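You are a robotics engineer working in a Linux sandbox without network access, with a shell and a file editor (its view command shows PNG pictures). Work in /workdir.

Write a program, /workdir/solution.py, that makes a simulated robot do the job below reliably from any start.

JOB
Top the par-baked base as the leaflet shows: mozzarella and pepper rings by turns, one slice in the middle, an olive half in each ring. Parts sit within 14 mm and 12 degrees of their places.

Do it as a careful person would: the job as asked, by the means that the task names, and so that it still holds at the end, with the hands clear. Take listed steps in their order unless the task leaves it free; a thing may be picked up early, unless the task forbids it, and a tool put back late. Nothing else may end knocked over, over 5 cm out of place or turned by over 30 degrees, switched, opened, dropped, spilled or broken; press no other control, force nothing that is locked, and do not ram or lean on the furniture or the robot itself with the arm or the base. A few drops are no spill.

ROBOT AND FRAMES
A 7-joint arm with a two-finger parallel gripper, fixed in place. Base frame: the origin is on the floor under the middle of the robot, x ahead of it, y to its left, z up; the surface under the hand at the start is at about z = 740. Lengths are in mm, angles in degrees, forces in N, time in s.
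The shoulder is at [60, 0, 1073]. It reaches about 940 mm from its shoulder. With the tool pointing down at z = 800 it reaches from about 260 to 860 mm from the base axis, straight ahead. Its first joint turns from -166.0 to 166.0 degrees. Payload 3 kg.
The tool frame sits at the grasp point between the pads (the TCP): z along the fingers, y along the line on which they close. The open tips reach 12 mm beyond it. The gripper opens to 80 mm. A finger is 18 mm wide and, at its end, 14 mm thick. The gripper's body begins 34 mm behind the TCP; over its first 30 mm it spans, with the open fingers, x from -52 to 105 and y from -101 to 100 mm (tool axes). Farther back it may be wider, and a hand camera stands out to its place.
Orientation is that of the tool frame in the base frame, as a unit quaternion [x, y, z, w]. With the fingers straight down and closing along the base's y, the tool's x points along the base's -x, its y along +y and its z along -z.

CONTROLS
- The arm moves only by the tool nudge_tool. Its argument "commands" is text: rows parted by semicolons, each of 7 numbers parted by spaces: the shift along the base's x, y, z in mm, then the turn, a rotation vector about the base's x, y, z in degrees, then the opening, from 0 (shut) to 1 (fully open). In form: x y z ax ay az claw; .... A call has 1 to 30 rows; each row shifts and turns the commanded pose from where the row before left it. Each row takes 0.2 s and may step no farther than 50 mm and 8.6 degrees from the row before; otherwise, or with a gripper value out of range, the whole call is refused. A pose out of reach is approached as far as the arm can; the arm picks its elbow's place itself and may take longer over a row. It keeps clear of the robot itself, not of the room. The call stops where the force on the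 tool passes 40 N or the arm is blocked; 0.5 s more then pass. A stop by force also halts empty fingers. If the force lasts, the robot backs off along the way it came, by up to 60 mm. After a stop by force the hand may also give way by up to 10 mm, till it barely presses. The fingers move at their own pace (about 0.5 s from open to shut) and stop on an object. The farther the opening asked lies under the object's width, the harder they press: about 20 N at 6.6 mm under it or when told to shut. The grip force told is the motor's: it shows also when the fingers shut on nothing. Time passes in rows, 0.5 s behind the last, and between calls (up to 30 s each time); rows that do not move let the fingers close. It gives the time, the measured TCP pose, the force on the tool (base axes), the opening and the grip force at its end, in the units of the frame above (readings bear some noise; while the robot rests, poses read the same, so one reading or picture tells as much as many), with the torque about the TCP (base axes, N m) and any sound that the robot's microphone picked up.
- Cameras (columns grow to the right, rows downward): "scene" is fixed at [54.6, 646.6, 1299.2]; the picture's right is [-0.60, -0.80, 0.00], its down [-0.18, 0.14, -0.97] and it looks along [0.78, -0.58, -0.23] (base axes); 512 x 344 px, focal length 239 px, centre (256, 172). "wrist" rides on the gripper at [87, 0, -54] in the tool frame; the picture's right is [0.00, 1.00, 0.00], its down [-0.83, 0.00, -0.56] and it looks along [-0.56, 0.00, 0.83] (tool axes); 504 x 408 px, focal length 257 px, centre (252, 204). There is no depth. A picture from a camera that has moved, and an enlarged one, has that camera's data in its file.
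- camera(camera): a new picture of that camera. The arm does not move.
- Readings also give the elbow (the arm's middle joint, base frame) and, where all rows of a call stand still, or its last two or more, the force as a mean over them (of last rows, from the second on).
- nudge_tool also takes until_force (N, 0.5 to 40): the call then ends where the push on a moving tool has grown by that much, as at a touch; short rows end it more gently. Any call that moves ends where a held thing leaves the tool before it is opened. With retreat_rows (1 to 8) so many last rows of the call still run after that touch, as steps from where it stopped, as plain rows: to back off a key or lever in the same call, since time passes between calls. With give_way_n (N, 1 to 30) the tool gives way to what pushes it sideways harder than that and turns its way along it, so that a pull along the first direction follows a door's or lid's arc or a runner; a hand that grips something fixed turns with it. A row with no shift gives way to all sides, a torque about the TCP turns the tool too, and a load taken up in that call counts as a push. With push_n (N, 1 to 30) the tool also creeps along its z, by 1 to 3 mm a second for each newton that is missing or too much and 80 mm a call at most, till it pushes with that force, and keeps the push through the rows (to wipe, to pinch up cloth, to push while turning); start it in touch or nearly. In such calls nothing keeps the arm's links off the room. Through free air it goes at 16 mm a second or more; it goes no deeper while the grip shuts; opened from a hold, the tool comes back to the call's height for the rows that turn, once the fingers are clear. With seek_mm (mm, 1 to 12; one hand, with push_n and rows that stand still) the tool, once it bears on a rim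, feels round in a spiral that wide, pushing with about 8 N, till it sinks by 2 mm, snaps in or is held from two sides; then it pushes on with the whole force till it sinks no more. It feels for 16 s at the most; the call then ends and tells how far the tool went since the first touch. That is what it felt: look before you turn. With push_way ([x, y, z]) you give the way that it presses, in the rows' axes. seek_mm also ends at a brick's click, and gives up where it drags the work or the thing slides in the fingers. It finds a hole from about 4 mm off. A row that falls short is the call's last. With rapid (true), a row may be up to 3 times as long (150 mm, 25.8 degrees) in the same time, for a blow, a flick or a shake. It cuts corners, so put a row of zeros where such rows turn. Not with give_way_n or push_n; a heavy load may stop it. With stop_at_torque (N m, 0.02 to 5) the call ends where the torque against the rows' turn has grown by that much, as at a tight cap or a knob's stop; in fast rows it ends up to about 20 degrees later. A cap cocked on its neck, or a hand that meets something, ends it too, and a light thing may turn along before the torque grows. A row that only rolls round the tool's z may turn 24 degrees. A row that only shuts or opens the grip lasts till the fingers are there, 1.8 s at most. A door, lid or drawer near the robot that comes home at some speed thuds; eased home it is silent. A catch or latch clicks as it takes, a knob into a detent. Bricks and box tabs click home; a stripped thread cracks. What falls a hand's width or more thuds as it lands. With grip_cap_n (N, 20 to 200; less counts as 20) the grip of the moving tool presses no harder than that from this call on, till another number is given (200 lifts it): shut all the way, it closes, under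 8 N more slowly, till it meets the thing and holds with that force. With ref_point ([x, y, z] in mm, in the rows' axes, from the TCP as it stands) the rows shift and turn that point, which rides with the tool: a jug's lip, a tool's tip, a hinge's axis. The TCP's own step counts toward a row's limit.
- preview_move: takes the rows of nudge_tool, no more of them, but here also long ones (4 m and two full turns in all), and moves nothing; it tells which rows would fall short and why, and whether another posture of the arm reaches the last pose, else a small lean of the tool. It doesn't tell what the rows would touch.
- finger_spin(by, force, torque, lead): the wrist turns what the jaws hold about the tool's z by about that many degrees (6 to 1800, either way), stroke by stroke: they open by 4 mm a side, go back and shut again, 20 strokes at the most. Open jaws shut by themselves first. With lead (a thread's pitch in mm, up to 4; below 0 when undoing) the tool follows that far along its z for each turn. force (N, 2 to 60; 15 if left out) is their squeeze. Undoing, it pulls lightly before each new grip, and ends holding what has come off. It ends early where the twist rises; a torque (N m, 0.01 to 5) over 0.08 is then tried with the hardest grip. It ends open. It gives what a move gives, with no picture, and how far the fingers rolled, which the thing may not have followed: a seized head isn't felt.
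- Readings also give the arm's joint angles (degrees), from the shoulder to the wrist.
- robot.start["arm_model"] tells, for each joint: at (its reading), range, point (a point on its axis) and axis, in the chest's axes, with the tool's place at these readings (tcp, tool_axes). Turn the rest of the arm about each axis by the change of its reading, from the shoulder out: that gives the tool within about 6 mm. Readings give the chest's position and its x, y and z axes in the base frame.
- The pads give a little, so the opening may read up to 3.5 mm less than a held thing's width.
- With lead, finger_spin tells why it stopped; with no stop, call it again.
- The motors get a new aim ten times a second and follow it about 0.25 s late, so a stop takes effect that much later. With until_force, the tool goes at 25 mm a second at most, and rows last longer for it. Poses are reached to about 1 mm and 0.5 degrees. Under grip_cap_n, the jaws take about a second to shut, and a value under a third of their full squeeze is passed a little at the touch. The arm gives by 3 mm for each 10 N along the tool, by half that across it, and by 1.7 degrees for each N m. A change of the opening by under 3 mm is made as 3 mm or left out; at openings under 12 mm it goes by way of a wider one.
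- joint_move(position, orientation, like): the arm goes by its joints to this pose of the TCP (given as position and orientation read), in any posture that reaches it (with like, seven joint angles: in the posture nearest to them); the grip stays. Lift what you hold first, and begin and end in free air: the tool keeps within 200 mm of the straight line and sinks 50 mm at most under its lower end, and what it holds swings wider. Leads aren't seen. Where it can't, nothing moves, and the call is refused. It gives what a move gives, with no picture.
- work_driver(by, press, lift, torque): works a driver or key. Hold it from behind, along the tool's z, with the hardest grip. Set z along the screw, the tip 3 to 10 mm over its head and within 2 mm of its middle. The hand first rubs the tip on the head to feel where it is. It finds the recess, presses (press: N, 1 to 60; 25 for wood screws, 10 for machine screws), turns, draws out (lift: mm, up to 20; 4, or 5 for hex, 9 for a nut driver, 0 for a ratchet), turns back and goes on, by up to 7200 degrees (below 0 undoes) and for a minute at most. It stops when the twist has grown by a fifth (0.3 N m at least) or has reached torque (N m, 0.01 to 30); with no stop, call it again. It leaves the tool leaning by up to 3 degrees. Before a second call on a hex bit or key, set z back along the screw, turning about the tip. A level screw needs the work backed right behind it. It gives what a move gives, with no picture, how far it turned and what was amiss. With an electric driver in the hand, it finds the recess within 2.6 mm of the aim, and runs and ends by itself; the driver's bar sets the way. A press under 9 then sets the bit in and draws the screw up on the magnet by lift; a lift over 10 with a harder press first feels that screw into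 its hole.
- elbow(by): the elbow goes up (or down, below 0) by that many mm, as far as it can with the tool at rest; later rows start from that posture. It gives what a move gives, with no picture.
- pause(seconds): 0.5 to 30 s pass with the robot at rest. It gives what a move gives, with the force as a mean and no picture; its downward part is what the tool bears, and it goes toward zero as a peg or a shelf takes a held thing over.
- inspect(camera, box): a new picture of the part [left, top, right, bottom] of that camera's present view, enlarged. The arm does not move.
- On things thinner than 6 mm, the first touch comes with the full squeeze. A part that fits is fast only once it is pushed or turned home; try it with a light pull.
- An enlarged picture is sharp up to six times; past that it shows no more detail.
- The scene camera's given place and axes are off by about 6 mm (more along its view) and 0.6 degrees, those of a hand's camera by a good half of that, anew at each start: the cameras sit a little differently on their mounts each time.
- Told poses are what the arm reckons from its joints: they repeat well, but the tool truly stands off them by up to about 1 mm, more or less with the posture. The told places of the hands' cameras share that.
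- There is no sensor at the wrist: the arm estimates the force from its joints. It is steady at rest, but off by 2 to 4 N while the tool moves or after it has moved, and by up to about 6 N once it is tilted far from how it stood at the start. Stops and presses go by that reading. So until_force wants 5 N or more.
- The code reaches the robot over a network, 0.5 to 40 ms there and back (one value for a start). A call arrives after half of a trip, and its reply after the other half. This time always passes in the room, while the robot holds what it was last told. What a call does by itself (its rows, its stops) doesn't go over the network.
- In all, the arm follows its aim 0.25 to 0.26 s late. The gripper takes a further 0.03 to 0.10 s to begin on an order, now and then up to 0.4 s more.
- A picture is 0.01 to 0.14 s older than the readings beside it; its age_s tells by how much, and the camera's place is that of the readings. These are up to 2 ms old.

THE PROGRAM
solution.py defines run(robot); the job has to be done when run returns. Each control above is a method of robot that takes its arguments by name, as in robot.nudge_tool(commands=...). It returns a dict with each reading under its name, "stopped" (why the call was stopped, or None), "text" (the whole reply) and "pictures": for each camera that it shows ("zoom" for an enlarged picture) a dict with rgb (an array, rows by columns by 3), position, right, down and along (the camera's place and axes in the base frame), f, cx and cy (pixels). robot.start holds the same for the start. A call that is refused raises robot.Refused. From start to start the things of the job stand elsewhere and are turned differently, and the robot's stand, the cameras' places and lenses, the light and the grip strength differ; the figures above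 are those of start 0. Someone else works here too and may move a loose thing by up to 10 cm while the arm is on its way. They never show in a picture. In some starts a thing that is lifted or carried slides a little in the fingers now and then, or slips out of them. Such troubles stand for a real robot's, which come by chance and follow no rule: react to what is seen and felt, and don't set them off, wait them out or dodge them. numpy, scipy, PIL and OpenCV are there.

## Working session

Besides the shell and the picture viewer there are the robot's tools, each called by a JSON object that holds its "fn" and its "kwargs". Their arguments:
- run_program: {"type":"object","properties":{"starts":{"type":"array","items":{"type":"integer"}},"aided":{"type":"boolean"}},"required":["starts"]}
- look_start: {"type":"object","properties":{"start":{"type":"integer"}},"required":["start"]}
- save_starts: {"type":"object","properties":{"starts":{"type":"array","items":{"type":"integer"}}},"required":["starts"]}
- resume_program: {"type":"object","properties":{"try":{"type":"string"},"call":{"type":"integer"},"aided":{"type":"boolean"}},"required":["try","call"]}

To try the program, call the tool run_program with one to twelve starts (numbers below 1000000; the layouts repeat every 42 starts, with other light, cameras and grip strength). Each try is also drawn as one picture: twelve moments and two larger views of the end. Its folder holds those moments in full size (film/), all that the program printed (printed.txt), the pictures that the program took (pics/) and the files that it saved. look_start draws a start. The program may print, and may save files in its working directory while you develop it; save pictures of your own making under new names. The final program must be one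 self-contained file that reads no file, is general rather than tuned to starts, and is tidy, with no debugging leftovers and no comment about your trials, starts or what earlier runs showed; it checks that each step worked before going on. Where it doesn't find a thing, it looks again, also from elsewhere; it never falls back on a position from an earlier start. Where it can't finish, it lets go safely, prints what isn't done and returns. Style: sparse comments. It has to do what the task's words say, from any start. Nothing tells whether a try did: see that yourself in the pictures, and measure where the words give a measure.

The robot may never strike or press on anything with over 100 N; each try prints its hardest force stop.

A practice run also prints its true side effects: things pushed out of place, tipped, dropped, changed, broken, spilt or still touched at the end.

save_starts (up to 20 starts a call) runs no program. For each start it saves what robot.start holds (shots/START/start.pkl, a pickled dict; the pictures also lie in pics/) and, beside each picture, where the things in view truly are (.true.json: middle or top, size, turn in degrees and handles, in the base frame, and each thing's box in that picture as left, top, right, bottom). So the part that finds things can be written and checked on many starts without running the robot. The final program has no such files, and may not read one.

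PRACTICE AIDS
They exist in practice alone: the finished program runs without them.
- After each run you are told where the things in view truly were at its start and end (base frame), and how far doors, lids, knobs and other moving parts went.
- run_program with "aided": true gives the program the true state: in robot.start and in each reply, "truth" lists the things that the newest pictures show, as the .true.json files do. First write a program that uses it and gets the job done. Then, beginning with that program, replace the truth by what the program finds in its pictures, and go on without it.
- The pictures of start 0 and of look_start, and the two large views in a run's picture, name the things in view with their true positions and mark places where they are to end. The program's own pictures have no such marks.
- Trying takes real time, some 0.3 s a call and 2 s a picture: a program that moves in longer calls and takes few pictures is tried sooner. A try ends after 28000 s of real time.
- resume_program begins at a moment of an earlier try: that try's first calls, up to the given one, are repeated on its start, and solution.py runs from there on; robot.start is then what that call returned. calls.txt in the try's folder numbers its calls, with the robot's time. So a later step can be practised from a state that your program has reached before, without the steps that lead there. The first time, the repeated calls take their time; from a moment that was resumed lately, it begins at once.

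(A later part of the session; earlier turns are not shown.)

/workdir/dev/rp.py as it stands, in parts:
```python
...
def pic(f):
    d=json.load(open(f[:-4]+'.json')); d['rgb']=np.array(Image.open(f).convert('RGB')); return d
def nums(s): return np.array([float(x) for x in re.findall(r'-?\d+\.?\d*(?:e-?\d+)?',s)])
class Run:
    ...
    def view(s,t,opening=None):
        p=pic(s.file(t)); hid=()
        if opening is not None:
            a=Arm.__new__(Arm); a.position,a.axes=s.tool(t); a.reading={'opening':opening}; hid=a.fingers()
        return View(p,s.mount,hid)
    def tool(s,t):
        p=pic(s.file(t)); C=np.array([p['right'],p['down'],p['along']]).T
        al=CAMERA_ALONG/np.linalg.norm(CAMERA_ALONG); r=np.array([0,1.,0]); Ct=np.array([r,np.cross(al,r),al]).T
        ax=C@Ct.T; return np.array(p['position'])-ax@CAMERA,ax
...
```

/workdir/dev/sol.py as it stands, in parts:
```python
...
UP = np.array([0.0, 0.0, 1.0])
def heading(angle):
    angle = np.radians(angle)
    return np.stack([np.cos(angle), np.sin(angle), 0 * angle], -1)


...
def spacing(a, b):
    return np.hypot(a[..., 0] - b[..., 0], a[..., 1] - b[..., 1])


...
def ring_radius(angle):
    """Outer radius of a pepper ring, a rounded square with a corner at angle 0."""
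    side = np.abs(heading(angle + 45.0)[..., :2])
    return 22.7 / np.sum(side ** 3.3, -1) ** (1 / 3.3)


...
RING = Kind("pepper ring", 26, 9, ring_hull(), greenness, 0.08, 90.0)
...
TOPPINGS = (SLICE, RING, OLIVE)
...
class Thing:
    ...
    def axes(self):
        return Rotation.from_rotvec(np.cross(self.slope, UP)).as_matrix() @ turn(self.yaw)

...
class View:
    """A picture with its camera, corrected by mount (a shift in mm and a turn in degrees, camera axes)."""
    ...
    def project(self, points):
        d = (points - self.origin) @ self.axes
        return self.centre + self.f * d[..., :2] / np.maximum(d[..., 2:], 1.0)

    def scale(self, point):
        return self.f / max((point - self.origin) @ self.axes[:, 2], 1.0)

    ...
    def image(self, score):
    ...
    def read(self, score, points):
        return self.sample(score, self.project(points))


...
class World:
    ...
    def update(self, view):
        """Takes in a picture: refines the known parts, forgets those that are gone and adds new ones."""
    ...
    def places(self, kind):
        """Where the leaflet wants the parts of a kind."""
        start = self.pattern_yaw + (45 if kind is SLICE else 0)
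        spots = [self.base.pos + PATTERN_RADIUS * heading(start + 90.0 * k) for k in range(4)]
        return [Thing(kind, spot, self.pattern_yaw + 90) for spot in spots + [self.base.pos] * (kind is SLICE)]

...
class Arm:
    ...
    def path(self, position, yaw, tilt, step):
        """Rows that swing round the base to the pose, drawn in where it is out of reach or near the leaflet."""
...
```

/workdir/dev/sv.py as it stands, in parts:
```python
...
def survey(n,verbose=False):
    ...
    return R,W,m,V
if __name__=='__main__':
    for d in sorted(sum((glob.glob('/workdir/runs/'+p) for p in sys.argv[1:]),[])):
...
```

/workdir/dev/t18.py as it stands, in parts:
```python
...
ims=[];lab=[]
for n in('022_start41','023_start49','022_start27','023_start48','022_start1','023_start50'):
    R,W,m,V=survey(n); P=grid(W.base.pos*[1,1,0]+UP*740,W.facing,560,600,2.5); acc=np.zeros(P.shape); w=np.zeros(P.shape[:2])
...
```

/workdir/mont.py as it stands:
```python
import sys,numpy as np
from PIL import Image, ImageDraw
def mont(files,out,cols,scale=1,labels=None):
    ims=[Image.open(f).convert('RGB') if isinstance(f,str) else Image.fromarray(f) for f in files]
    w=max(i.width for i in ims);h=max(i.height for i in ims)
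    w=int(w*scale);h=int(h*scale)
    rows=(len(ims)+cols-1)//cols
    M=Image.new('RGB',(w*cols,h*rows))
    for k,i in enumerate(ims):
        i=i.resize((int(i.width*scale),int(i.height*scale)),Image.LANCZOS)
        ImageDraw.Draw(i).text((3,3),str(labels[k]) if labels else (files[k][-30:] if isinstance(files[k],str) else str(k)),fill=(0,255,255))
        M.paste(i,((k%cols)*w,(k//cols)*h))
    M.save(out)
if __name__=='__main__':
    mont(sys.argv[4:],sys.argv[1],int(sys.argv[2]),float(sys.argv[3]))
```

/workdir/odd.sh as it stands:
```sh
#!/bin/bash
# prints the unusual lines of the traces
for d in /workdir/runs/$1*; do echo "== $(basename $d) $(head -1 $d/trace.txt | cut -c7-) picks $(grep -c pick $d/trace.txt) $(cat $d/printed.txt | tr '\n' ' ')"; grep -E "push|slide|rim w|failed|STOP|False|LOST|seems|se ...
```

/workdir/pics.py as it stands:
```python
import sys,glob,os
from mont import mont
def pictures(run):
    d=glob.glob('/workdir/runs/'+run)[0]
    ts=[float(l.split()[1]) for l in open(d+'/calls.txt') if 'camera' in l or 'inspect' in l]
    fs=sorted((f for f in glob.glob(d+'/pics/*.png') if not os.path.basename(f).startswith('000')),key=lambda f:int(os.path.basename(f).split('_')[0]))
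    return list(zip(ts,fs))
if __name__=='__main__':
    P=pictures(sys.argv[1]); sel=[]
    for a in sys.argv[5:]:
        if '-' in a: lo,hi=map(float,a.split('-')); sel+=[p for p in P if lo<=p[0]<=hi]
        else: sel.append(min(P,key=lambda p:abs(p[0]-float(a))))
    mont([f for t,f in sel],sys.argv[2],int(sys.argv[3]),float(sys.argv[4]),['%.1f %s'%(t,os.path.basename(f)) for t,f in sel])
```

View /workdir/runs/024_start49/film.png

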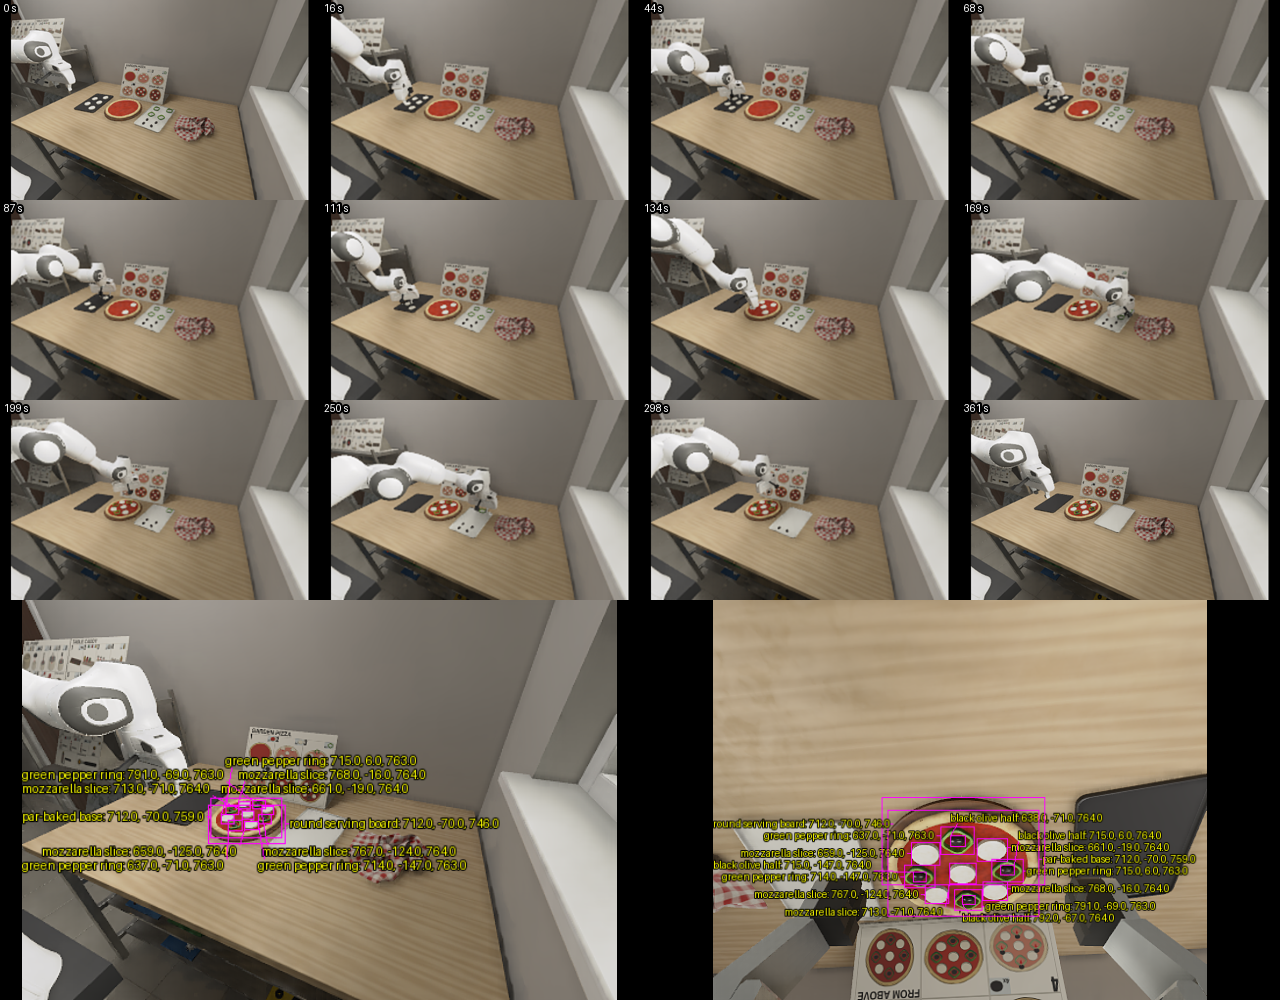

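{"fn": "run_program", "kwargs": {"starts": [55,57,59,61,63,64,65,66,67,68,70,71]}}

```text
start 55: the program ran to its end; ended at 308 s after 259 calls; force stops 0; side effects: none; picture: runs/025_start55/film.png
truly, at the start (base frame, mm): mozzarella slice middle [279.0, 634.0, 749.0], turned 6.0 degrees; mozzarella slice middle [243.0, 717.0, 749.0], turned 104.0 degrees; mozzarella slice middle [332.0, 700.0, 749.0], turned 61.0 degrees; mozzarella slice middle [297.0, 784.0, 749.0], turned -138.0 degrees; mozzarella slice middle [382.0, 780.0, 749.0], turned 66.0 degrees; green pepper ring middle [709.0, 426.0, 748.0], turned 89.0 degrees; green pepper ring middle [784.0, 354.0, 748.0], turned -161.0 degrees; green pepper ring middle [652.0, 369.0, 748.0], turned 71.0 degrees; green pepper ring middle [709.0, 313.0, 748.0], turned 62.0 degrees; black olive half middle [611.0, 321.0, 749.0], turned -137.0 degrees; black olive half middle [660.0, 272.0, 749.0], turned -147.0 degrees; black olive half middle [559.0, 298.0, 749.0], turned 101.0 degrees; black olive half middle [642.0, 233.0, 749.0], turned -97.0 degrees; par-baked base middle [482.0, 525.0, 759.0], turned -45.0 degrees; round serving board middle [482.0, 525.0, 746.0], turned -45.0 degrees
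truly, at the end (base frame, mm): mozzarella slice middle [559.0, 525.0, 764.0], turned -78.0 degrees; mozzarella slice middle [481.0, 525.0, 764.0], turned 81.0 degrees; mozzarella slice middle [481.0, 449.0, 764.0], turned 45.0 degrees; mozzarella slice middle [406.0, 525.0, 764.0], turned 170.0 degrees; mozzarella slice middle [481.0, 600.0, 764.0], turned -54.0 degrees; green pepper ring middle [428.0, 579.0, 763.0], turned 135.0 degrees; green pepper ring middle [536.0, 470.0, 763.0], turned 134.0 degrees; green pepper ring middle [535.0, 579.0, 763.0], turned 135.0 degrees; green pepper ring middle [427.0, 470.0, 763.0], turned 44.0 degrees; black olive half middle [428.0, 578.0, 764.0], turned -46.0 degrees; black olive half middle [426.0, 470.0, 764.0], turned -45.0 degrees; black olive half middle [535.0, 469.0, 764.0], turned 134.0 degrees; black olive half middle [535.0, 578.0, 764.0], turned -44.0 degrees; par-baked base middle [482.0, 525.0, 759.0], turned -45.0 degrees; round serving board middle [482.0, 525.0, 746.0], turned -45.0 degrees

start 57: the program ran to its end; ended at 367 s after 312 calls; force stops 0; side effects: none; picture: runs/025_start57/film.png
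truly, at the start (base frame, mm): mozzarella slice middle [578.0, 226.0, 749.0], turned -43.0 degrees; mozzarella slice middle [618.0, 307.0, 749.0], turned 55.0 degrees; mozzarella slice middle [663.0, 229.0, 749.0], turned 11.0 degrees; mozzarella slice middle [704.0, 310.0, 749.0], turned 173.0 degrees; mozzarella slice middle [748.0, 231.0, 749.0], turned -160.0 degrees; green pepper ring middle [778.0, -233.0, 748.0], turned 95.0 degrees; green pepper ring middle [780.0, -332.0, 748.0], turned -148.0 degrees; green pepper ring middle [686.0, -242.0, 748.0], turned 24.0 degrees; green pepper ring middle [684.0, -322.0, 748.0], turned 15.0 degrees; black olive half middle [623.0, -245.0, 749.0], turned 177.0 degrees; black olive half middle [629.0, -398.0, 745.0], turned 117.0 degrees; black olive half middle [523.0, -345.0, 745.0], turned -122.0 degrees; black tray middle [662.0, 269.0, 745.0], turned -88.0 degrees; par-baked base middle [662.0, -20.0, 759.0], turned -90.0 degrees; round serving board middle [662.0, -20.0, 746.0], turned -90.0 degrees
truly, at the end (base frame, mm): mozzarella slice middle [716.0, -75.0, 764.0], turned -102.0 degrees; mozzarella slice middle [663.0, -20.0, 764.0], turned 33.0 degrees; mozzarella slice middle [717.0, 34.0, 764.0], turned 11.0 degrees; mozzarella slice middle [609.0, -75.0, 764.0], turned 151.0 degrees; mozzarella slice middle [609.0, 32.0, 764.0], turned 141.0 degrees; green pepper ring middle [737.0, -20.0, 763.0], turned 90.0 degrees; green pepper ring middle [662.0, -98.0, 763.0], turned -180.0 degrees; green pepper ring middle [663.0, 57.0, 763.0], turned 90.0 degrees; green pepper ring middle [586.0, -22.0, 763.0], turned 0.0 degrees; black olive half middle [662.0, 56.0, 764.0], turned -90.0 degrees; black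 olive half middle [737.0, -19.0, 764.0], turned 92.0 degrees; black olive half middle [661.0, -98.0, 764.0], turned -85.0 degrees; black olive half middle [585.0, -21.0, 764.0], turned -91.0 degrees; par-baked base middle [662.0, -20.0, 759.0], turned -90.0 degrees; round serving board middle [662.0, -20.0, 746.0], turned -90.0 degrees; white tray middle [680.0, -282.0, 745.0], turned -91.0 degrees

start 59: the program ran to its end; ended at 326 s after 283 calls; force stops 0; side effects: none; picture: runs/025_start59/film.png
truly, at the start (base frame, mm): mozzarella slice middle [579.0, 220.0, 749.0], turned -138.0 degrees; mozzarella slice middle [637.0, 303.0, 749.0], turned 54.0 degrees; mozzarella slice middle [682.0, 224.0, 749.0], turned 11.0 degrees; mozzarella slice middle [723.0, 305.0, 749.0], turned 172.0 degrees; mozzarella slice middle [767.0, 226.0, 749.0], turned -161.0 degrees; green pepper ring middle [752.0, -250.0, 748.0], turned 44.0 degrees; green pepper ring middle [752.0, -330.0, 748.0], turned 92.0 degrees; green pepper ring middle [672.0, -250.0, 748.0], turned 26.0 degrees; green pepper ring middle [672.0, -330.0, 748.0], turned 17.0 degrees; black olive half middle [609.0, -255.0, 749.0], turned 178.0 degrees; black olive half middle [606.0, -399.0, 745.0], turned -50.0 degrees; black olive half middle [544.0, -263.0, 749.0], turned -101.0 degrees; black olive half middle [567.0, -325.0, 749.0], turned 165.0 degrees; white tray middle [667.0, -290.0, 745.0], turned -90.0 degrees; par-baked base middle [662.0, -20.0, 759.0], turned -90.0 degrees; round serving board middle [662.0, -20.0, 746.0], turned -90.0 degrees
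truly, at the end (base frame, mm): mozzarella slice middle [717.0, -75.0, 764.0], turned 173.0 degrees; mozzarella slice middle [662.0, -21.0, 764.0], turned 34.0 degrees; mozzarella slice middle [608.0, 33.0, 764.0], turned -57.0 degrees; mozzarella slice middle [608.0, -75.0, 764.0], turned 149.0 degrees; mozzarella slice middle [717.0, 33.0, 764.0], turned -161.0 degrees; green pepper ring middle [663.0, 55.0, 763.0], turned 91.0 degrees; green pepper ring middle [587.0, -21.0, 763.0], turned 90.0 degrees; green pepper ring middle [739.0, -20.0, 763.0], turned 90.0 degrees; green pepper ring middle [666.0, -101.0, 763.0], turned 0.0 degrees; black olive half middle [740.0, -20.0, 764.0], turned -88.0 degrees; black olive half middle [587.0, -22.0, 764.0], turned -85.0 degrees; black olive half middle [666.0, -99.0, 764.0], turned -90.0 degrees; black olive half middle [664.0, 55.0, 764.0], turned -89.0 degrees; par-baked base middle [662.0, -20.0, 759.0], turned -90.0 degrees; round serving board middle [662.0, -20.0, 746.0], turned -90.0 degrees; white tray middle [668.0, -290.0, 745.0], turned -90.0 degrees

start 61: the program ran to its end; ended at 305 s after 252 calls; force stops 0; side effects: none; picture: runs/025_start61/film.png
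truly, at the start (base frame, mm): mozzarella slice middle [613.0, 165.0, 749.0], turned 109.0 degrees; mozzarella slice middle [665.0, 251.0, 749.0], turned 59.0 degrees; mozzarella slice middle [716.0, 176.0, 749.0], turned 15.0 degrees; mozzarella slice middle [751.0, 259.0, 749.0], turned 177.0 degrees; mozzarella slice middle [800.0, 184.0, 749.0], turned -156.0 degrees; green pepper ring middle [819.0, -304.0, 748.0], turned 44.0 degrees; green pepper ring middle [833.0, -405.0, 748.0], turned -19.0 degrees; green pepper ring middle [739.0, -304.0, 748.0], turned 26.0 degrees; green pepper ring middle [739.0, -384.0, 748.0], turned 17.0 degrees; black olive half middle [676.0, -309.0, 749.0], turned 178.0 degrees; black olive half middle [676.0, -379.0, 749.0], turned 168.0 degrees; black olive half middle [634.0, -309.0, 749.0], turned 167.0 degrees; black olive half middle [641.0, -420.0, 749.0], turned -65.0 degrees
truly, at the end (base frame, mm): mozzarella slice middle [712.0, -72.0, 764.0], turned 102.0 degrees; mozzarella slice middle [766.0, -126.0, 764.0], turned -2.0 degrees; mozzarella slice middle [658.0, -17.0, 764.0], turned -49.0 degrees; mozzarella slice middle [658.0, -126.0, 764.0], turned 153.0 degrees; mozzarella slice middle [767.0, -18.0, 764.0], turned -164.0 degrees; green pepper ring middle [787.0, -71.0, 763.0], turned 0.0 degrees; green pepper ring middle [713.0, -145.0, 763.0], turned -90.0 degrees; green pepper ring middle [714.0, 4.0, 763.0], turned 90.0 degrees; green pepper ring middle [636.0, -71.0, 763.0], turned 0.0 degrees; black olive half middle [713.0, 5.0, 764.0], turned -90.0 degrees; black olive half middle [787.0, -70.0, 764.0], turned -88.0 degrees; black olive half middle [636.0, -70.0, 764.0], turned -90.0 degrees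; black olive half middle [712.0, -145.0, 764.0], turned -90.0 degrees; par-baked base middle [712.0, -70.0, 759.0], turned -90.0 degrees; round serving board middle [712.0, -70.0, 746.0], turned -90.0 degrees

start 63: the program ran to its end; ended at 329 s after 266 calls; force stops 0; side effects: none; picture: runs/025_start63/film.png
truly, at the start (base frame, mm): mozzarella slice middle [190.0, 683.0, 749.0], turned -48.0 degrees; mozzarella slice middle [161.0, 780.0, 749.0], turned 100.0 degrees; mozzarella slice middle [249.0, 757.0, 749.0], turned 57.0 degrees; mozzarella slice middle [220.0, 843.0, 749.0], turned -142.0 degrees; mozzarella slice middle [307.0, 820.0, 749.0], turned -115.0 degrees; green pepper ring middle [643.0, 496.0, 748.0], turned 91.0 degrees; green pepper ring middle [721.0, 428.0, 748.0], turned -151.0 degrees; green pepper ring middle [587.0, 438.0, 748.0], turned 72.0 degrees; green pepper ring middle [646.0, 383.0, 748.0], turned 63.0 degrees; black olive half middle [548.0, 389.0, 749.0], turned -135.0 degrees; black olive half middle [599.0, 341.0, 749.0], turned -145.0 degrees; black olive half middle [519.0, 358.0, 749.0], turned -147.0 degrees; black olive half middle [570.0, 310.0, 749.0], turned -148.0 degrees; white tray middle [613.0, 407.0, 745.0], turned -43.0 degrees; par-baked base middle [412.0, 595.0, 759.0], turned -45.0 degrees; round serving board middle [412.0, 595.0, 746.0], turned -45.0 degrees
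truly, at the end (base frame, mm): mozzarella slice middle [413.0, 518.0, 764.0], turned -54.0 degrees; mozzarella slice middle [488.0, 596.0, 764.0], turned 48.0 degrees; mozzarella slice middle [412.0, 595.0, 764.0], turned 42.0 degrees; mozzarella slice middle [336.0, 595.0, 764.0], turned 129.0 degrees; mozzarella slice middle [411.0, 671.0, 764.0], turned -122.0 degrees; green pepper ring middle [357.0, 654.0, 763.0], turned 136.0 degrees; green pepper ring middle [467.0, 542.0, 763.0], turned 136.0 degrees; green pepper ring middle [465.0, 650.0, 763.0], turned 137.0 degrees; green pepper ring middle [361.0, 541.0, 763.0], turned 138.0 degrees; black olive half middle [361.0, 649.0, 764.0], turned -43.0 degrees; black olive half middle [465.0, 649.0, 764.0], turned -42.0 degrees; black olive half middle [466.0, 542.0, 764.0], turned -43.0 degrees; black olive half middle [362.0, 540.0, 764.0], turned -47.0 degrees; par-baked base middle [412.0, 595.0, 759.0], turned -45.0 degrees; round serving board middle [412.0, 595.0, 746.0], turned -45.0 degrees; white tray middle [613.0, 407.0, 745.0], turned -43.0 degrees

start 64: the program ran to its end; ended at 338 s after 277 calls; force stops 0; side effects: none; picture: runs/025_start64/film.png
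truly, at the start (base frame, mm): mozzarella slice middle [247.0, 636.0, 749.0], turned -1.0 degrees; mozzarella slice middle [222.0, 722.0, 749.0], turned 97.0 degrees; mozzarella slice middle [308.0, 694.0, 749.0], turned 53.0 degrees; mozzarella slice middle [284.0, 782.0, 749.0], turned -145.0 degrees; mozzarella slice middle [370.0, 753.0, 749.0], turned -118.0 degrees; green pepper ring middle [709.0, 426.0, 748.0], turned 89.0 degrees; green pepper ring middle [765.0, 369.0, 748.0], turned 137.0 degrees; green pepper ring middle [652.0, 369.0, 748.0], turned 71.0 degrees; green pepper ring middle [709.0, 313.0, 748.0], turned 62.0 degrees; black olive half middle [611.0, 321.0, 749.0], turned -137.0 degrees; black olive half middle [660.0, 272.0, 749.0], turned -147.0 degrees; black olive half middle [585.0, 223.0, 745.0], turned 124.0 degrees; black olive half middle [645.0, 201.0, 749.0], turned 156.0 degrees; par-baked base middle [482.0, 525.0, 759.0], turned -45.0 degrees; round serving board middle [482.0, 525.0, 746.0], turned -45.0 degrees; black tray middle [281.0, 723.0, 745.0], turned -46.0 degrees
truly, at the end (base frame, mm): mozzarella slice middle [482.0, 447.0, 764.0], turned -25.0 degrees; mozzarella slice middle [559.0, 524.0, 764.0], turned 14.0 degrees; mozzarella slice middle [481.0, 523.0, 764.0], turned 37.0 degrees; mozzarella slice middle [481.0, 599.0, 764.0], turned -145.0 degrees; mozzarella slice middle [407.0, 523.0, 764.0], turned -164.0 degrees; green pepper ring middle [427.0, 578.0, 763.0], turned 135.0 degrees; green pepper ring middle [536.0, 469.0, 763.0], turned 134.0 degrees; green pepper ring middle [535.0, 579.0, 763.0], turned 135.0 degrees; green pepper ring middle [427.0, 469.0, 763.0], turned 45.0 degrees; black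 olive half middle [533.0, 578.0, 764.0], turned -43.0 degrees; black olive half middle [428.0, 577.0, 764.0], turned -44.0 degrees; black olive half middle [426.0, 468.0, 764.0], turned 133.0 degrees; black olive half middle [536.0, 468.0, 764.0], turned 136.0 degrees; par-baked base middle [482.0, 525.0, 759.0], turned -45.0 degrees; round serving board middle [482.0, 525.0, 746.0], turned -45.0 degrees

start 65: the program ran to its end; ended at 296 s after 248 calls; force stops 0; side effects: none; picture: runs/025_start65/film.png
truly, at the start (base frame, mm): mozzarella slice middle [613.0, 229.0, 749.0], turned -54.0 degrees; mozzarella slice middle [666.0, 302.0, 749.0], turned 44.0 degrees; mozzarella slice middle [697.0, 216.0, 749.0], turned 1.0 degrees; mozzarella slice middle [751.0, 289.0, 749.0], turned 162.0 degrees; mozzarella slice middle [781.0, 203.0, 749.0], turned -171.0 degrees; green pepper ring middle [807.0, -276.0, 748.0], turned 41.0 degrees; green pepper ring middle [801.0, -355.0, 748.0], turned 88.0 degrees; green pepper ring middle [727.0, -270.0, 748.0], turned 22.0 degrees; green pepper ring middle [721.0, -350.0, 748.0], turned 13.0 degrees; black olive half middle [664.0, -271.0, 749.0], turned 174.0 degrees; black olive half middle [659.0, -341.0, 749.0], turned 164.0 degrees; black olive half middle [617.0, -303.0, 749.0], turned 4.0 degrees; black olive half middle [604.0, -374.0, 749.0], turned -103.0 degrees; par-baked base middle [712.0, -20.0, 759.0], turned -90.0 degrees; round serving board middle [712.0, -20.0, 746.0], turned -90.0 degrees; white tray middle [719.0, -310.0, 745.0], turned -94.0 degrees
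truly, at the end (base frame, mm): mozzarella slice middle [660.0, -74.0, 764.0], turned -69.0 degrees; mozzarella slice middle [767.0, -76.0, 764.0], turned -23.0 degrees; mozzarella slice middle [767.0, 32.0, 764.0], turned -14.0 degrees; mozzarella slice middle [712.0, -22.0, 764.0], turned 147.0 degrees; mozzarella slice middle [658.0, 32.0, 764.0], turned 129.0 degrees; green pepper ring middle [789.0, -20.0, 763.0], turned 90.0 degrees; green pepper ring middle [711.0, -97.0, 763.0], turned 90.0 degrees; green pepper ring middle [714.0, 55.0, 763.0], turned 90.0 degrees; green pepper ring middle [637.0, -21.0, 763.0], turned 0.0 degrees; black olive half middle [713.0, 56.0, 764.0], turned -89.0 degrees; black olive half middle [637.0, -20.0, 764.0], turned -90.0 degrees; black olive half middle [789.0, -19.0, 764.0], turned 92.0 degrees; black olive half middle [711.0, -97.0, 764.0], turned -89.0 degrees; par-baked base middle [712.0, -20.0, 759.0], turned -90.0 degrees; round serving board middle [712.0, -20.0, 746.0], turned -90.0 degrees; black tray middle [703.0, 256.0, 745.0], turned -99.0 degrees

start 66: the program ran to its end; ended at 289 s after 251 calls; force stops 0; side effects: none; picture: runs/025_start66/film.png
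truly, at the start (base frame, mm): mozzarella slice middle [578.0, 204.0, 749.0], turned -40.0 degrees; mozzarella slice middle [614.0, 287.0, 749.0], turned 58.0 degrees; mozzarella slice middle [663.0, 211.0, 749.0], turned 14.0 degrees; mozzarella slice middle [699.0, 294.0, 749.0], turned 176.0 degrees; mozzarella slice middle [748.0, 218.0, 749.0], turned -157.0 degrees; green pepper ring middle [753.0, -247.0, 748.0], turned 47.0 degrees; green pepper ring middle [757.0, -327.0, 748.0], turned 95.0 degrees; green pepper ring middle [673.0, -251.0, 748.0], turned 28.0 degrees; green pepper ring middle [677.0, -331.0, 748.0], turned 20.0 degrees; black olive half middle [610.0, -259.0, 749.0], turned -179.0 degrees; black olive half middle [613.0, -329.0, 749.0], turned 171.0 degrees; black olive half middle [568.0, -261.0, 749.0], turned 169.0 degrees; black olive half middle [554.0, -303.0, 749.0], turned -124.0 degrees; par-baked base middle [662.0, -20.0, 759.0], turned -90.0 degrees; round serving board middle [662.0, -20.0, 746.0], turned -90.0 degrees; black tray middle [660.0, 251.0, 745.0], turned -85.0 degrees
truly, at the end (base frame, mm): mozzarella slice middle [716.0, -72.0, 764.0], turned -100.0 degrees; mozzarella slice middle [715.0, 35.0, 764.0], turned 36.0 degrees; mozzarella slice middle [662.0, -20.0, 764.0], turned -1.0 degrees; mozzarella slice middle [608.0, -74.0, 764.0], turned 161.0 degrees; mozzarella slice middle [607.0, 34.0, 764.0], turned 150.0 degrees; green pepper ring middle [661.0, 56.0, 763.0], turned 91.0 degrees; green pepper ring middle [587.0, -20.0, 763.0], turned 91.0 degrees; green pepper ring middle [663.0, -95.0, 763.0], turned 1.0 degrees; green pepper ring middle [738.0, -20.0, 763.0], turned 91.0 degrees; black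 olive half middle [739.0, -20.0, 764.0], turned -87.0 degrees; black olive half middle [662.0, 57.0, 764.0], turned -90.0 degrees; black olive half middle [587.0, -20.0, 764.0], turned -90.0 degrees; black olive half middle [664.0, -95.0, 764.0], turned -88.0 degrees; par-baked base middle [662.0, -20.0, 759.0], turned -90.0 degrees; round serving board middle [662.0, -20.0, 746.0], turned -90.0 degrees; black tray middle [660.0, 251.0, 745.0], turned -85.0 degrees

start 67: the program ran to its end; ended at 327 s after 270 calls; force stops 0; side effects: none; picture: runs/025_start67/film.png
truly, at the start (base frame, mm): mozzarella slice middle [345.0, 563.0, 749.0], turned 4.0 degrees; mozzarella slice middle [312.0, 647.0, 749.0], turned 102.0 degrees; mozzarella slice middle [400.0, 627.0, 749.0], turned 58.0 degrees; mozzarella slice middle [368.0, 712.0, 749.0], turned -140.0 degrees; mozzarella slice middle [456.0, 691.0, 749.0], turned -113.0 degrees; green pepper ring middle [770.0, 374.0, 748.0], turned 50.0 degrees; green pepper ring middle [853.0, 310.0, 748.0], turned 129.0 degrees; green pepper ring middle [723.0, 298.0, 748.0], turned 71.0 degrees; green pepper ring middle [779.0, 242.0, 748.0], turned 62.0 degrees; black olive half middle [682.0, 250.0, 749.0], turned -137.0 degrees; black olive half middle [780.0, 144.0, 745.0], turned 117.0 degrees; black olive half middle [633.0, 221.0, 749.0], turned 139.0 degrees; black olive half middle [701.0, 171.0, 749.0], turned -150.0 degrees; black tray middle [370.0, 653.0, 745.0], turned -41.0 degrees
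truly, at the end (base frame, mm): mozzarella slice middle [628.0, 455.0, 764.0], turned -57.0 degrees; mozzarella slice middle [552.0, 379.0, 764.0], turned 87.0 degrees; mozzarella slice middle [477.0, 456.0, 764.0], turned 7.0 degrees; mozzarella slice middle [552.0, 454.0, 764.0], turned -163.0 degrees; mozzarella slice middle [552.0, 531.0, 764.0], turned -113.0 degrees; green pepper ring middle [607.0, 508.0, 763.0], turned 45.0 degrees; green pepper ring middle [606.0, 401.0, 763.0], turned 45.0 degrees; green pepper ring middle [499.0, 508.0, 763.0], turned 135.0 degrees; green pepper ring middle [498.0, 401.0, 763.0], turned 45.0 degrees; black olive half middle [500.0, 507.0, 764.0], turned -45.0 degrees; black olive half middle [498.0, 400.0, 764.0], turned 135.0 degrees; black olive half middle [605.0, 401.0, 764.0], turned 137.0 degrees; black olive half middle [607.0, 507.0, 764.0], turned -45.0 degrees; par-baked base middle [553.0, 454.0, 759.0], turned -45.0 degrees; round serving board middle [553.0, 454.0, 746.0], turned -45.0 degrees; black tray middle [370.0, 653.0, 745.0], turned -41.0 degrees

start 68: the program ran to its end; ended at 418 s after 334 calls; force stops 0; side effects: none; picture: runs/025_start68/film.png
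truly, at the start (base frame, mm): mozzarella slice middle [629.0, 165.0, 749.0], turned -44.0 degrees; mozzarella slice middle [670.0, 246.0, 749.0], turned 54.0 degrees; mozzarella slice middle [714.0, 166.0, 749.0], turned 10.0 degrees; mozzarella slice middle [756.0, 247.0, 749.0], turned 172.0 degrees; mozzarella slice middle [799.0, 167.0, 749.0], turned -161.0 degrees; green pepper ring middle [806.0, -294.0, 748.0], turned 44.0 degrees; green pepper ring middle [806.0, -374.0, 748.0], turned 92.0 degrees; green pepper ring middle [726.0, -294.0, 748.0], turned 25.0 degrees; green pepper ring middle [726.0, -374.0, 748.0], turned 17.0 degrees; black olive half middle [663.0, -298.0, 749.0], turned 178.0 degrees; black olive half middle [657.0, -351.0, 749.0], turned 55.0 degrees; black olive half middle [598.0, -301.0, 749.0], turned 105.0 degrees; black olive half middle [607.0, -403.0, 749.0], turned -56.0 degrees
truly, at the end (base frame, mm): mozzarella slice middle [766.0, -123.0, 764.0], turned -108.0 degrees; mozzarella slice middle [712.0, -68.0, 764.0], turned 28.0 degrees; mozzarella slice middle [658.0, -123.0, 764.0], turned 3.0 degrees; mozzarella slice middle [764.0, -16.0, 764.0], turned 161.0 degrees; mozzarella slice middle [661.0, -16.0, 764.0], turned 146.0 degrees; green pepper ring middle [788.0, -68.0, 763.0], turned 90.0 degrees; green pepper ring middle [712.0, -145.0, 763.0], turned 0.0 degrees; green pepper ring middle [711.0, 8.0, 763.0], turned 91.0 degrees; green pepper ring middle [637.0, -70.0, 763.0], turned 1.0 degrees; black olive half middle [711.0, 6.0, 764.0], turned -90.0 degrees; black olive half middle [787.0, -69.0, 764.0], turned 93.0 degrees; black olive half middle [636.0, -71.0, 764.0], turned 91.0 degrees; black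 olive half middle [607.0, -403.0, 749.0], turned -56.0 degrees; par-baked base middle [712.0, -70.0, 759.0], turned -90.0 degrees; round serving board middle [712.0, -70.0, 746.0], turned -90.0 degrees; black tray middle [713.0, 206.0, 745.0], turned -89.0 degrees
Not done: 1 x olive half not in place.

start 70: the program ran to its end; ended at 361 s after 294 calls; force stops 0; side effects: none; picture: runs/025_start70/film.png
truly, at the start (base frame, mm): mozzarella slice middle [587.0, 264.0, 749.0], turned -40.0 degrees; mozzarella slice middle [622.0, 348.0, 749.0], turned 58.0 degrees; mozzarella slice middle [672.0, 272.0, 749.0], turned 15.0 degrees; mozzarella slice middle [707.0, 356.0, 749.0], turned 176.0 degrees; mozzarella slice middle [781.0, 275.0, 749.0], turned 167.0 degrees; green pepper ring middle [752.0, -200.0, 748.0], turned 44.0 degrees; green pepper ring middle [752.0, -280.0, 748.0], turned 92.0 degrees; green pepper ring middle [672.0, -200.0, 748.0], turned 26.0 degrees; green pepper ring middle [672.0, -280.0, 748.0], turned 17.0 degrees; black olive half middle [602.0, -160.0, 749.0], turned -110.0 degrees; black olive half middle [609.0, -232.0, 749.0], turned 115.0 degrees; black olive half middle [567.0, -205.0, 749.0], turned 167.0 degrees; black olive half middle [547.0, -320.0, 749.0], turned -56.0 degrees; white tray middle [667.0, -240.0, 745.0], turned -90.0 degrees
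truly, at the end (base frame, mm): mozzarella slice middle [661.0, 28.0, 764.0], turned -62.0 degrees; mozzarella slice middle [717.0, 82.0, 764.0], turned 42.0 degrees; mozzarella slice middle [715.0, -24.0, 764.0], turned -46.0 degrees; mozzarella slice middle [607.0, -25.0, 764.0], turned 154.0 degrees; mozzarella slice middle [608.0, 83.0, 764.0], turned 137.0 degrees; green pepper ring middle [663.0, 105.0, 763.0], turned 90.0 degrees; green pepper ring middle [664.0, -45.0, 763.0], turned 0.0 degrees; green pepper ring middle [739.0, 30.0, 763.0], turned 0.0 degrees; green pepper ring middle [587.0, 29.0, 763.0], turned 90.0 degrees; black olive half middle [587.0, 30.0, 764.0], turned -91.0 degrees; black olive half middle [740.0, 27.0, 764.0], turned 91.0 degrees; black olive half middle [664.0, 104.0, 764.0], turned -89.0 degrees; black olive half middle [664.0, -45.0, 764.0], turned -85.0 degrees; par-baked base middle [662.0, 30.0, 759.0], turned -90.0 degrees; round serving board middle [662.0, 30.0, 746.0], turned -90.0 degrees; white tray middle [668.0, -240.0, 745.0], turned -90.0 degrees

start 71: the program ran to its end; ended at 309 s after 269 calls; force stops 0; side effects: none; picture: runs/025_start71/film.png
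truly, at the start (base frame, mm): mozzarella slice middle [577.0, 170.0, 749.0], turned -45.0 degrees; mozzarella slice middle [619.0, 250.0, 749.0], turned 53.0 degrees; mozzarella slice middle [662.0, 170.0, 749.0], turned 9.0 degrees; mozzarella slice middle [705.0, 250.0, 749.0], turned 171.0 degrees; mozzarella slice middle [747.0, 170.0, 749.0], turned -162.0 degrees; green pepper ring middle [755.0, -292.0, 748.0], turned 48.0 degrees; green pepper ring middle [760.0, -372.0, 748.0], turned 95.0 degrees; green pepper ring middle [675.0, -297.0, 748.0], turned 29.0 degrees; green pepper ring middle [680.0, -377.0, 748.0], turned 20.0 degrees
truly, at the end (base frame, mm): mozzarella slice middle [661.0, -69.0, 764.0], turned -63.0 degrees; mozzarella slice middle [716.0, -123.0, 764.0], turned -21.0 degrees; mozzarella slice middle [716.0, -15.0, 764.0], turned 15.0 degrees; mozzarella slice middle [608.0, -14.0, 764.0], turned 112.0 degrees; mozzarella slice middle [608.0, -123.0, 764.0], turned -170.0 degrees; green pepper ring middle [661.0, 7.0, 763.0], turned 90.0 degrees; green pepper ring middle [587.0, -69.0, 763.0], turned 90.0 degrees; green pepper ring middle [662.0, -145.0, 763.0], turned 0.0 degrees; green pepper ring middle [738.0, -70.0, 763.0], turned 0.0 degrees; black olive half middle [738.0, -69.0, 764.0], turned -87.0 degrees; black olive half middle [663.0, -145.0, 764.0], turned 91.0 degrees; black olive half middle [587.0, -70.0, 764.0], turned -90.0 degrees; black olive half middle [661.0, 7.0, 764.0], turned -89.0 degrees; par-baked base middle [662.0, -70.0, 759.0], turned -90.0 degrees; round serving board middle [662.0, -70.0, 746.0], turned -90.0 degrees; black tray middle [662.0, 210.0, 745.0], turned -90.0 degrees
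```

```bash
cd /workdir; ./odd.sh 025 135 | grep -v "put .* 744" | sed 's/; the commanded.*//; s/mount \[.*\] base/base/' ; grep -c "put .* 744" runs/025*/trace.txt | tr '\n' ' ' | sed 's/runs.025_//g; s/.trace.txt//g'; echo; awk '$1>270' runs/025_start68/trace.txt | cut -c1-140
```

```text
== 025_start55 base [481.5 523.5 759. ] facing 44.8 [5, 4, 4] 2 picks 15 
== 025_start57 base [661.7 -21.  759. ] facing 0.3 [5, 4, 4] 2 picks 16 
 55.9   hand [ 0.2  0.7 14.8] yaw -0.4 m0.00/0.59 sw0.0 False w42.7 F0.1
 87.5    STOP stopped in row 1: the held thing left the tool
208.0    STOP stopped in row 7: the held thing left the tool
208.0   hand [ -3.8 -13.1  16. ] yaw -24.4 m0.16/0.67 sw-0.0 False w41.8 F0.1
211.4   LOST
218.6 push pepper ring [ 736.7 -212.7  744. ] (array([ 736.7, -212.7,  759.3]), array([ 736.7, -248.7,  759.3]), '-25/0')
330.7 push olive half [ 557.9 -268.8  744. ] (array([ 534.4, -268.8,  764.6]), array([ 560.4, -268.8,  764.6]), '-0/0')
== 025_start59 base [662.9 -21.6 759. ] facing -0.1 [5, 4, 4] 2 picks 15 
168.8    STOP stopped in row 10: the held thing left the tool
168.8   hand [ 0.6 -1.1 14.6] yaw -16.4 m0.03/0.59 sw-0.0 False w41.8 F0.0
172.1   LOST
274.7 push olive half [ 544.8 -263.9  744. ] (array([ 521.3, -263.9,  764.6]), array([ 547.3, -263.9,  764.6]), '0/0')
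== 025_start61 base [712.3 -71.4 759. ] facing -0.4 [5, 4, 5] 2 picks 14 
186.1 push pepper ring [ 832.7 -406.6  744. ] (array([ 829.1, -400.6,  763.3]), array([ 803.6, -375.2,  763.3]), '121/-35')
== 025_start63 base [411.3 595.3 759. ] facing 45.8 [5, 4, 4] 2 picks 15 
156.2    STOP stopped in row 5: the held thing left the tool
156.2   hand [-12.2   4.6  13.7] yaw 44.6 m0.09/0.62 sw-0.0 False w41.3 F0.1
159.6   LOST
173.3   hand [-0.2 -1.1 15.9] yaw -23.5 m0.16/0.61 sw0.1 False w43.5 F7.8
275.9    STOP stopped in row 15: the held thing left the tool
275.9   hand [ 7.7 -2.1 14.5] yaw -77.9 m0.11/0.52 sw0.0 False w12.8 F0.1
279.4   LOST
== 025_start64 base [480.2 523.  759. ] facing 44.9 [5, 4, 4] 2 picks 14 
 75.6    STOP stopped in row 1: the held thing left the tool
242.6 push olive half [583.1 222.8 740. ] None
280.1 push olive half [642.5 200.6 744. ] (array([636.5, 177.9, 764.6]), array([643.2, 203. , 764.6]), '75/0')
297.8 push olive half [645.7 214.8 744. ] (array([645.7, 191.3, 764.6]), array([645.7, 217.3, 764.6]), '90/0')
== 025_start65 base [712.5 -20.7 759. ] facing -0.2 [5, 4, 4] 2 picks 13 
 96.6   hand [-2.  -0.8 13.8] yaw -0.0 m0.30/0.61 sw-0.1 False w43.4 F1.0
259.7 push olive half [ 604.9 -375.2  744. ] (array([ 588.3, -391.8,  764.6]), array([ 606.6, -373.4,  764.6]), '45/0')
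== 025_start66 base [662.4 -21.1 759. ] facing 0.6 [5, 4, 4] 2 picks 14 
== 025_start67 base [553.1 454.4 759. ] facing 44.8 [5, 4, 4] 2 picks 14 
188.7 push pepper ring [852.5 309.7 744. ] (array([847.3, 310.2, 762.7]), array([816.2, 292.2, 762.7]), '174/-25')
== 025_start68 base [711.6 -68.9 759. ] facing 0.1 [5, 4, 4] 2 picks 14 Not done: 1 x olive half not in place. 
 80.8    STOP stopped in row 1: the held thing left the tool
119.4    STOP stopped in row 1: the held thing left the tool
249.4 push olive half [ 598.1 -299.9  744. ] (array([ 574.6, -299.9,  764.6]), array([ 600.6, -299.9,  764.6]), '0/0')
301.1 push olive half [ 606.7 -402.3  744. ] None
307.6 push olive half [ 599.8 -414.7  744. ] None
313.8 push olive half [ 606.5 -401.7  744. ] None
319.9 push olive half [ 600.3 -415.   744. ] None
364.6 push olive half [ 606.5 -401.6  744. ] None
370.7 push olive half [ 600.2 -414.7  744. ] None
376.3 push olive half [ 606.6 -401.7  744. ] None
382.4 push olive half [ 599.9 -414.6  744. ] None
== 025_start70 base [663.3  29.4 759. ] facing -0.2 [5, 4, 4] 2 picks 15 
160.2    STOP stopped in row 6: the held thing left the tool
160.2   hand [ 6.2 -8.  14.1] yaw 16.1 m0.06/0.77 sw0.0 False w42.0 F0.1
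163.6   LOST
302.7 push olive half [ 548.1 -322.9  744. ] (array([ 531.5, -339.5,  764.6]), array([ 549.9, -321.1,  764.6]), '45/0')
321.1 push olive half [ 563.  -308.3  744. ] (array([ 546.4, -324.9,  764.6]), array([ 564.8, -306.5,  764.6]), '45/0')
== 025_start71 base [661.8 -68.3 759. ] facing 0.0 [5, 4, 4] 2 picks 15 
start55:1 start57:1 start59:2 start61:0 start63:0 start64:1 start65:0 start66:1 start67:1 start68:1 start70:1 start71:2 
270.9   hand [-0.7  1.6 14.4] yaw -61.6 m0.64/0.66 sw0.3 True w20.4 F6.8
272.1   hand [-0.5  1.8 14.4] yaw -60.9 m0.69/0.69 sw0.3 True w20.4 F7.1
275.1   put [ 651.2 -301.7  744. ] drop 2.5 yaw -8 [-0.5 -0.2  0.5]
278.5   -> [-0.4  1.1  0. ] yaw -6.7 m1.00
284.1 pick olive half [ 651.  -300.2  744. ] yaw -78 m1.00  grip -78/0 w28/13.8 c0.2 now [-0.1  0.2] 1.00/1.00
287.4   shut w16.3 F8.1
289.0   hand [ 0.5 -0.3 14.6] yaw 1.8 m0.50/0.50 sw0.2 True w16.3 F8.0
291.4   hand [ 0.4 -0.6 14.6] yaw 1.1 m0.42/0.50 sw0.3 True w16.3 F7.6
293.7   put [636.2 -68.8 759. ] drop 10.0 yaw -91 [-0.2 -0.1 -0.1]
297.1   -> [-0.6 -0.5  0. ] yaw -1.5 m0.83
301.1 push olive half [ 606.7 -402.3  744. ] None
307.6 push olive half [ 599.8 -414.7  744. ] None
313.8 push olive half [ 606.5 -401.7  744. ] None
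319.9 push olive half [ 600.3 -415.   744. ] None
364.6 push olive half [ 606.5 -401.6  744. ] None
370.7 push olive half [ 600.2 -414.7  744. ] None
376.3 push olive half [ 606.6 -401.7  744. ] None
382.4 push olive half [ 599.9 -414.6  744. ] None
414.1 overview [711.  -68.6 759. ] m1.00 
```

```bash
cd /workdir; python3 pics.py 025_start68 /tmp/m.png 3 1 300-312; sed -n '/^2[5-9][0-9] \|^3[0-9][0-9] /p' runs/025_start68/calls.txt | awk '$2>296 && $2<345' | tr '\n' ';'
```

```text
250 297.1 s nudge_tool;251 297.1 s camera;252 301.1 s nudge_tool;253 301.1 s camera;254 305.1 s nudge_tool;255 305.1 s camera;256 307.6 s nudge_tool;257 307.6 s camera;258 311.4 s nudge_tool;259 311.4 s camera;260 313.8 s nudge_tool;261 313.8 s camera;262 317.6 s nudge_tool;263 317.6 s camera;264 319.9 s nudge_tool;265 320.0 s camera;266 322.8 s nudge_tool;267 322.8 s camera;268 325.2 s nudge_tool;269 325.2 s camera;270 329.0 s nudge_tool;271 329.0 s camera;272 331.6 s nudge_tool;273 331.7 s camera;274 334.5 s nudge_tool;275 334.5 s camera;276 336.9 s nudge_tool;277 336.9 s camera;278 340.8 s nudge_tool;279 340.8 s camera;280 343.1 s nudge_tool;281 343.1 s camera;
```

View /tmp/m.png

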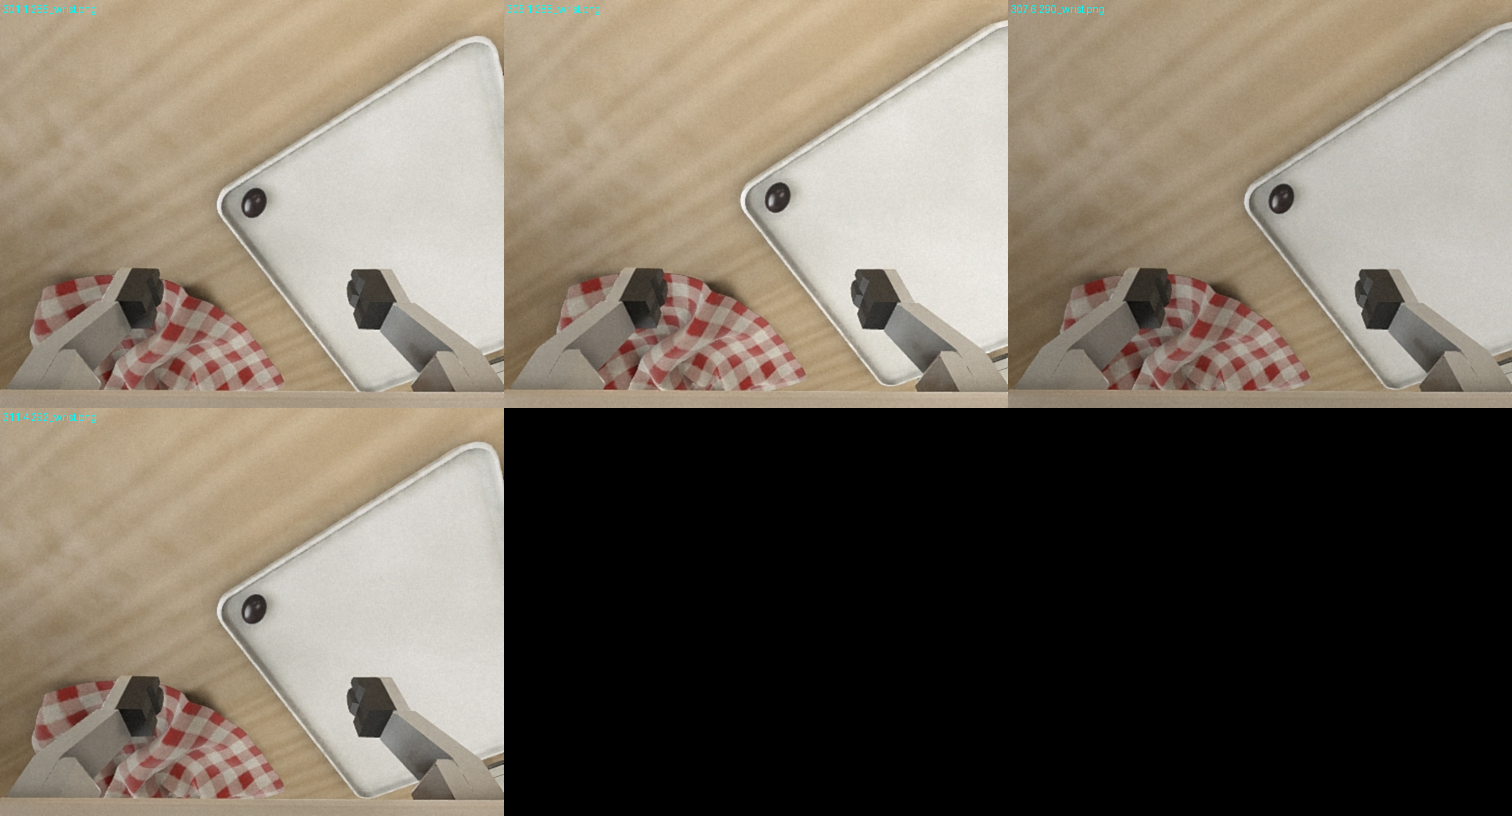

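```bash
cd /workdir/dev; nproc; cat > ds.py <<'E'
from sv import *
from multiprocessing import Pool
def feats(v,p):
    k=p.kind; a=np.arange(24)*15.; radii=ring_radius(a)-2.5 if k is RING else k.radius*np.tile([.2,.4,.55],8)
    top=p.pos+(heading(a)*radii[:,None]+UP*(k.height-2))@p.axes().T; d=v.read(darkness,top); im=v.image(darkness)[::4,::4]
    return dict(d50=np.nanmedian(d),d75=np.nanpercentile(d,75),im50=np.nanmedian(im),im10=np.nanpercentile(im,10),im25=np.nanpercentile(im,25),red=np.nanmedian(v.read(redness,top)),grey=np.nanmedian(v.read(greyness,top)))
def job(n):
    cv2.setNumThreads(1)
    R,W,m,V=survey(n); true={k:[q.pos for q in W.places(k)] for k in TOPPINGS}; out=[]
    for l in R.T:
        for k in TOPPINGS:
            if ' pick '+k.name in l or ' push '+k.name in l and 'None' not in l: true[k].append(nums(l[l.index('['):l.index(']')]))
    for t,f in R.P:
        if 'wrist' not in f: continue
        v=R.view(t); hid=sum((R.view(t,o).hidden_by for o in(0,16,28,43,57,80)),[]) if R.tool(t)[0][2]<880 else R.view(t,80).hidden_by
        if R.tool(t)[0][2]<800: continue
        v=View(pic(f),R.mount,hid); W.parts=[]; W.update(v)
        for p in W.parts:
            out.append(dict(run=n,t=t,f=f,kind=p.kind.name,pos=p.pos,px=v.project(p.pos+UP*5),match=p.match,seen=p.seen,swell=p.swell,scale=v.scale(p.pos),slope=p.slope.any(),off=min(spacing(p.pos,q) for q in true[p.kind]),**feats(v,p)))
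    return out
if __name__=='__main__':
    names=[os.path.basename(d) for d in sorted(sum((glob.glob('/workdir/runs/'+p) for p in sys.argv[1:]),[])) if not d.endswith('023_start48')]
    with Pool(os.cpu_count()) as P: D=sum(P.map(job,names,1),[])
    pickle.dump(D,open('ds.pkl','wb')); print(len(D))
E
export OMP_NUM_THREADS=1 OPENBLAS_NUM_THREADS=1; time python3 ds.py '022*' '023*' '025*' 2>&1 | tail -3
```

```text
2
Still running in the background as job /tmp/bash_jobs.1000/632e1abd6d6b (pid 6031).
```

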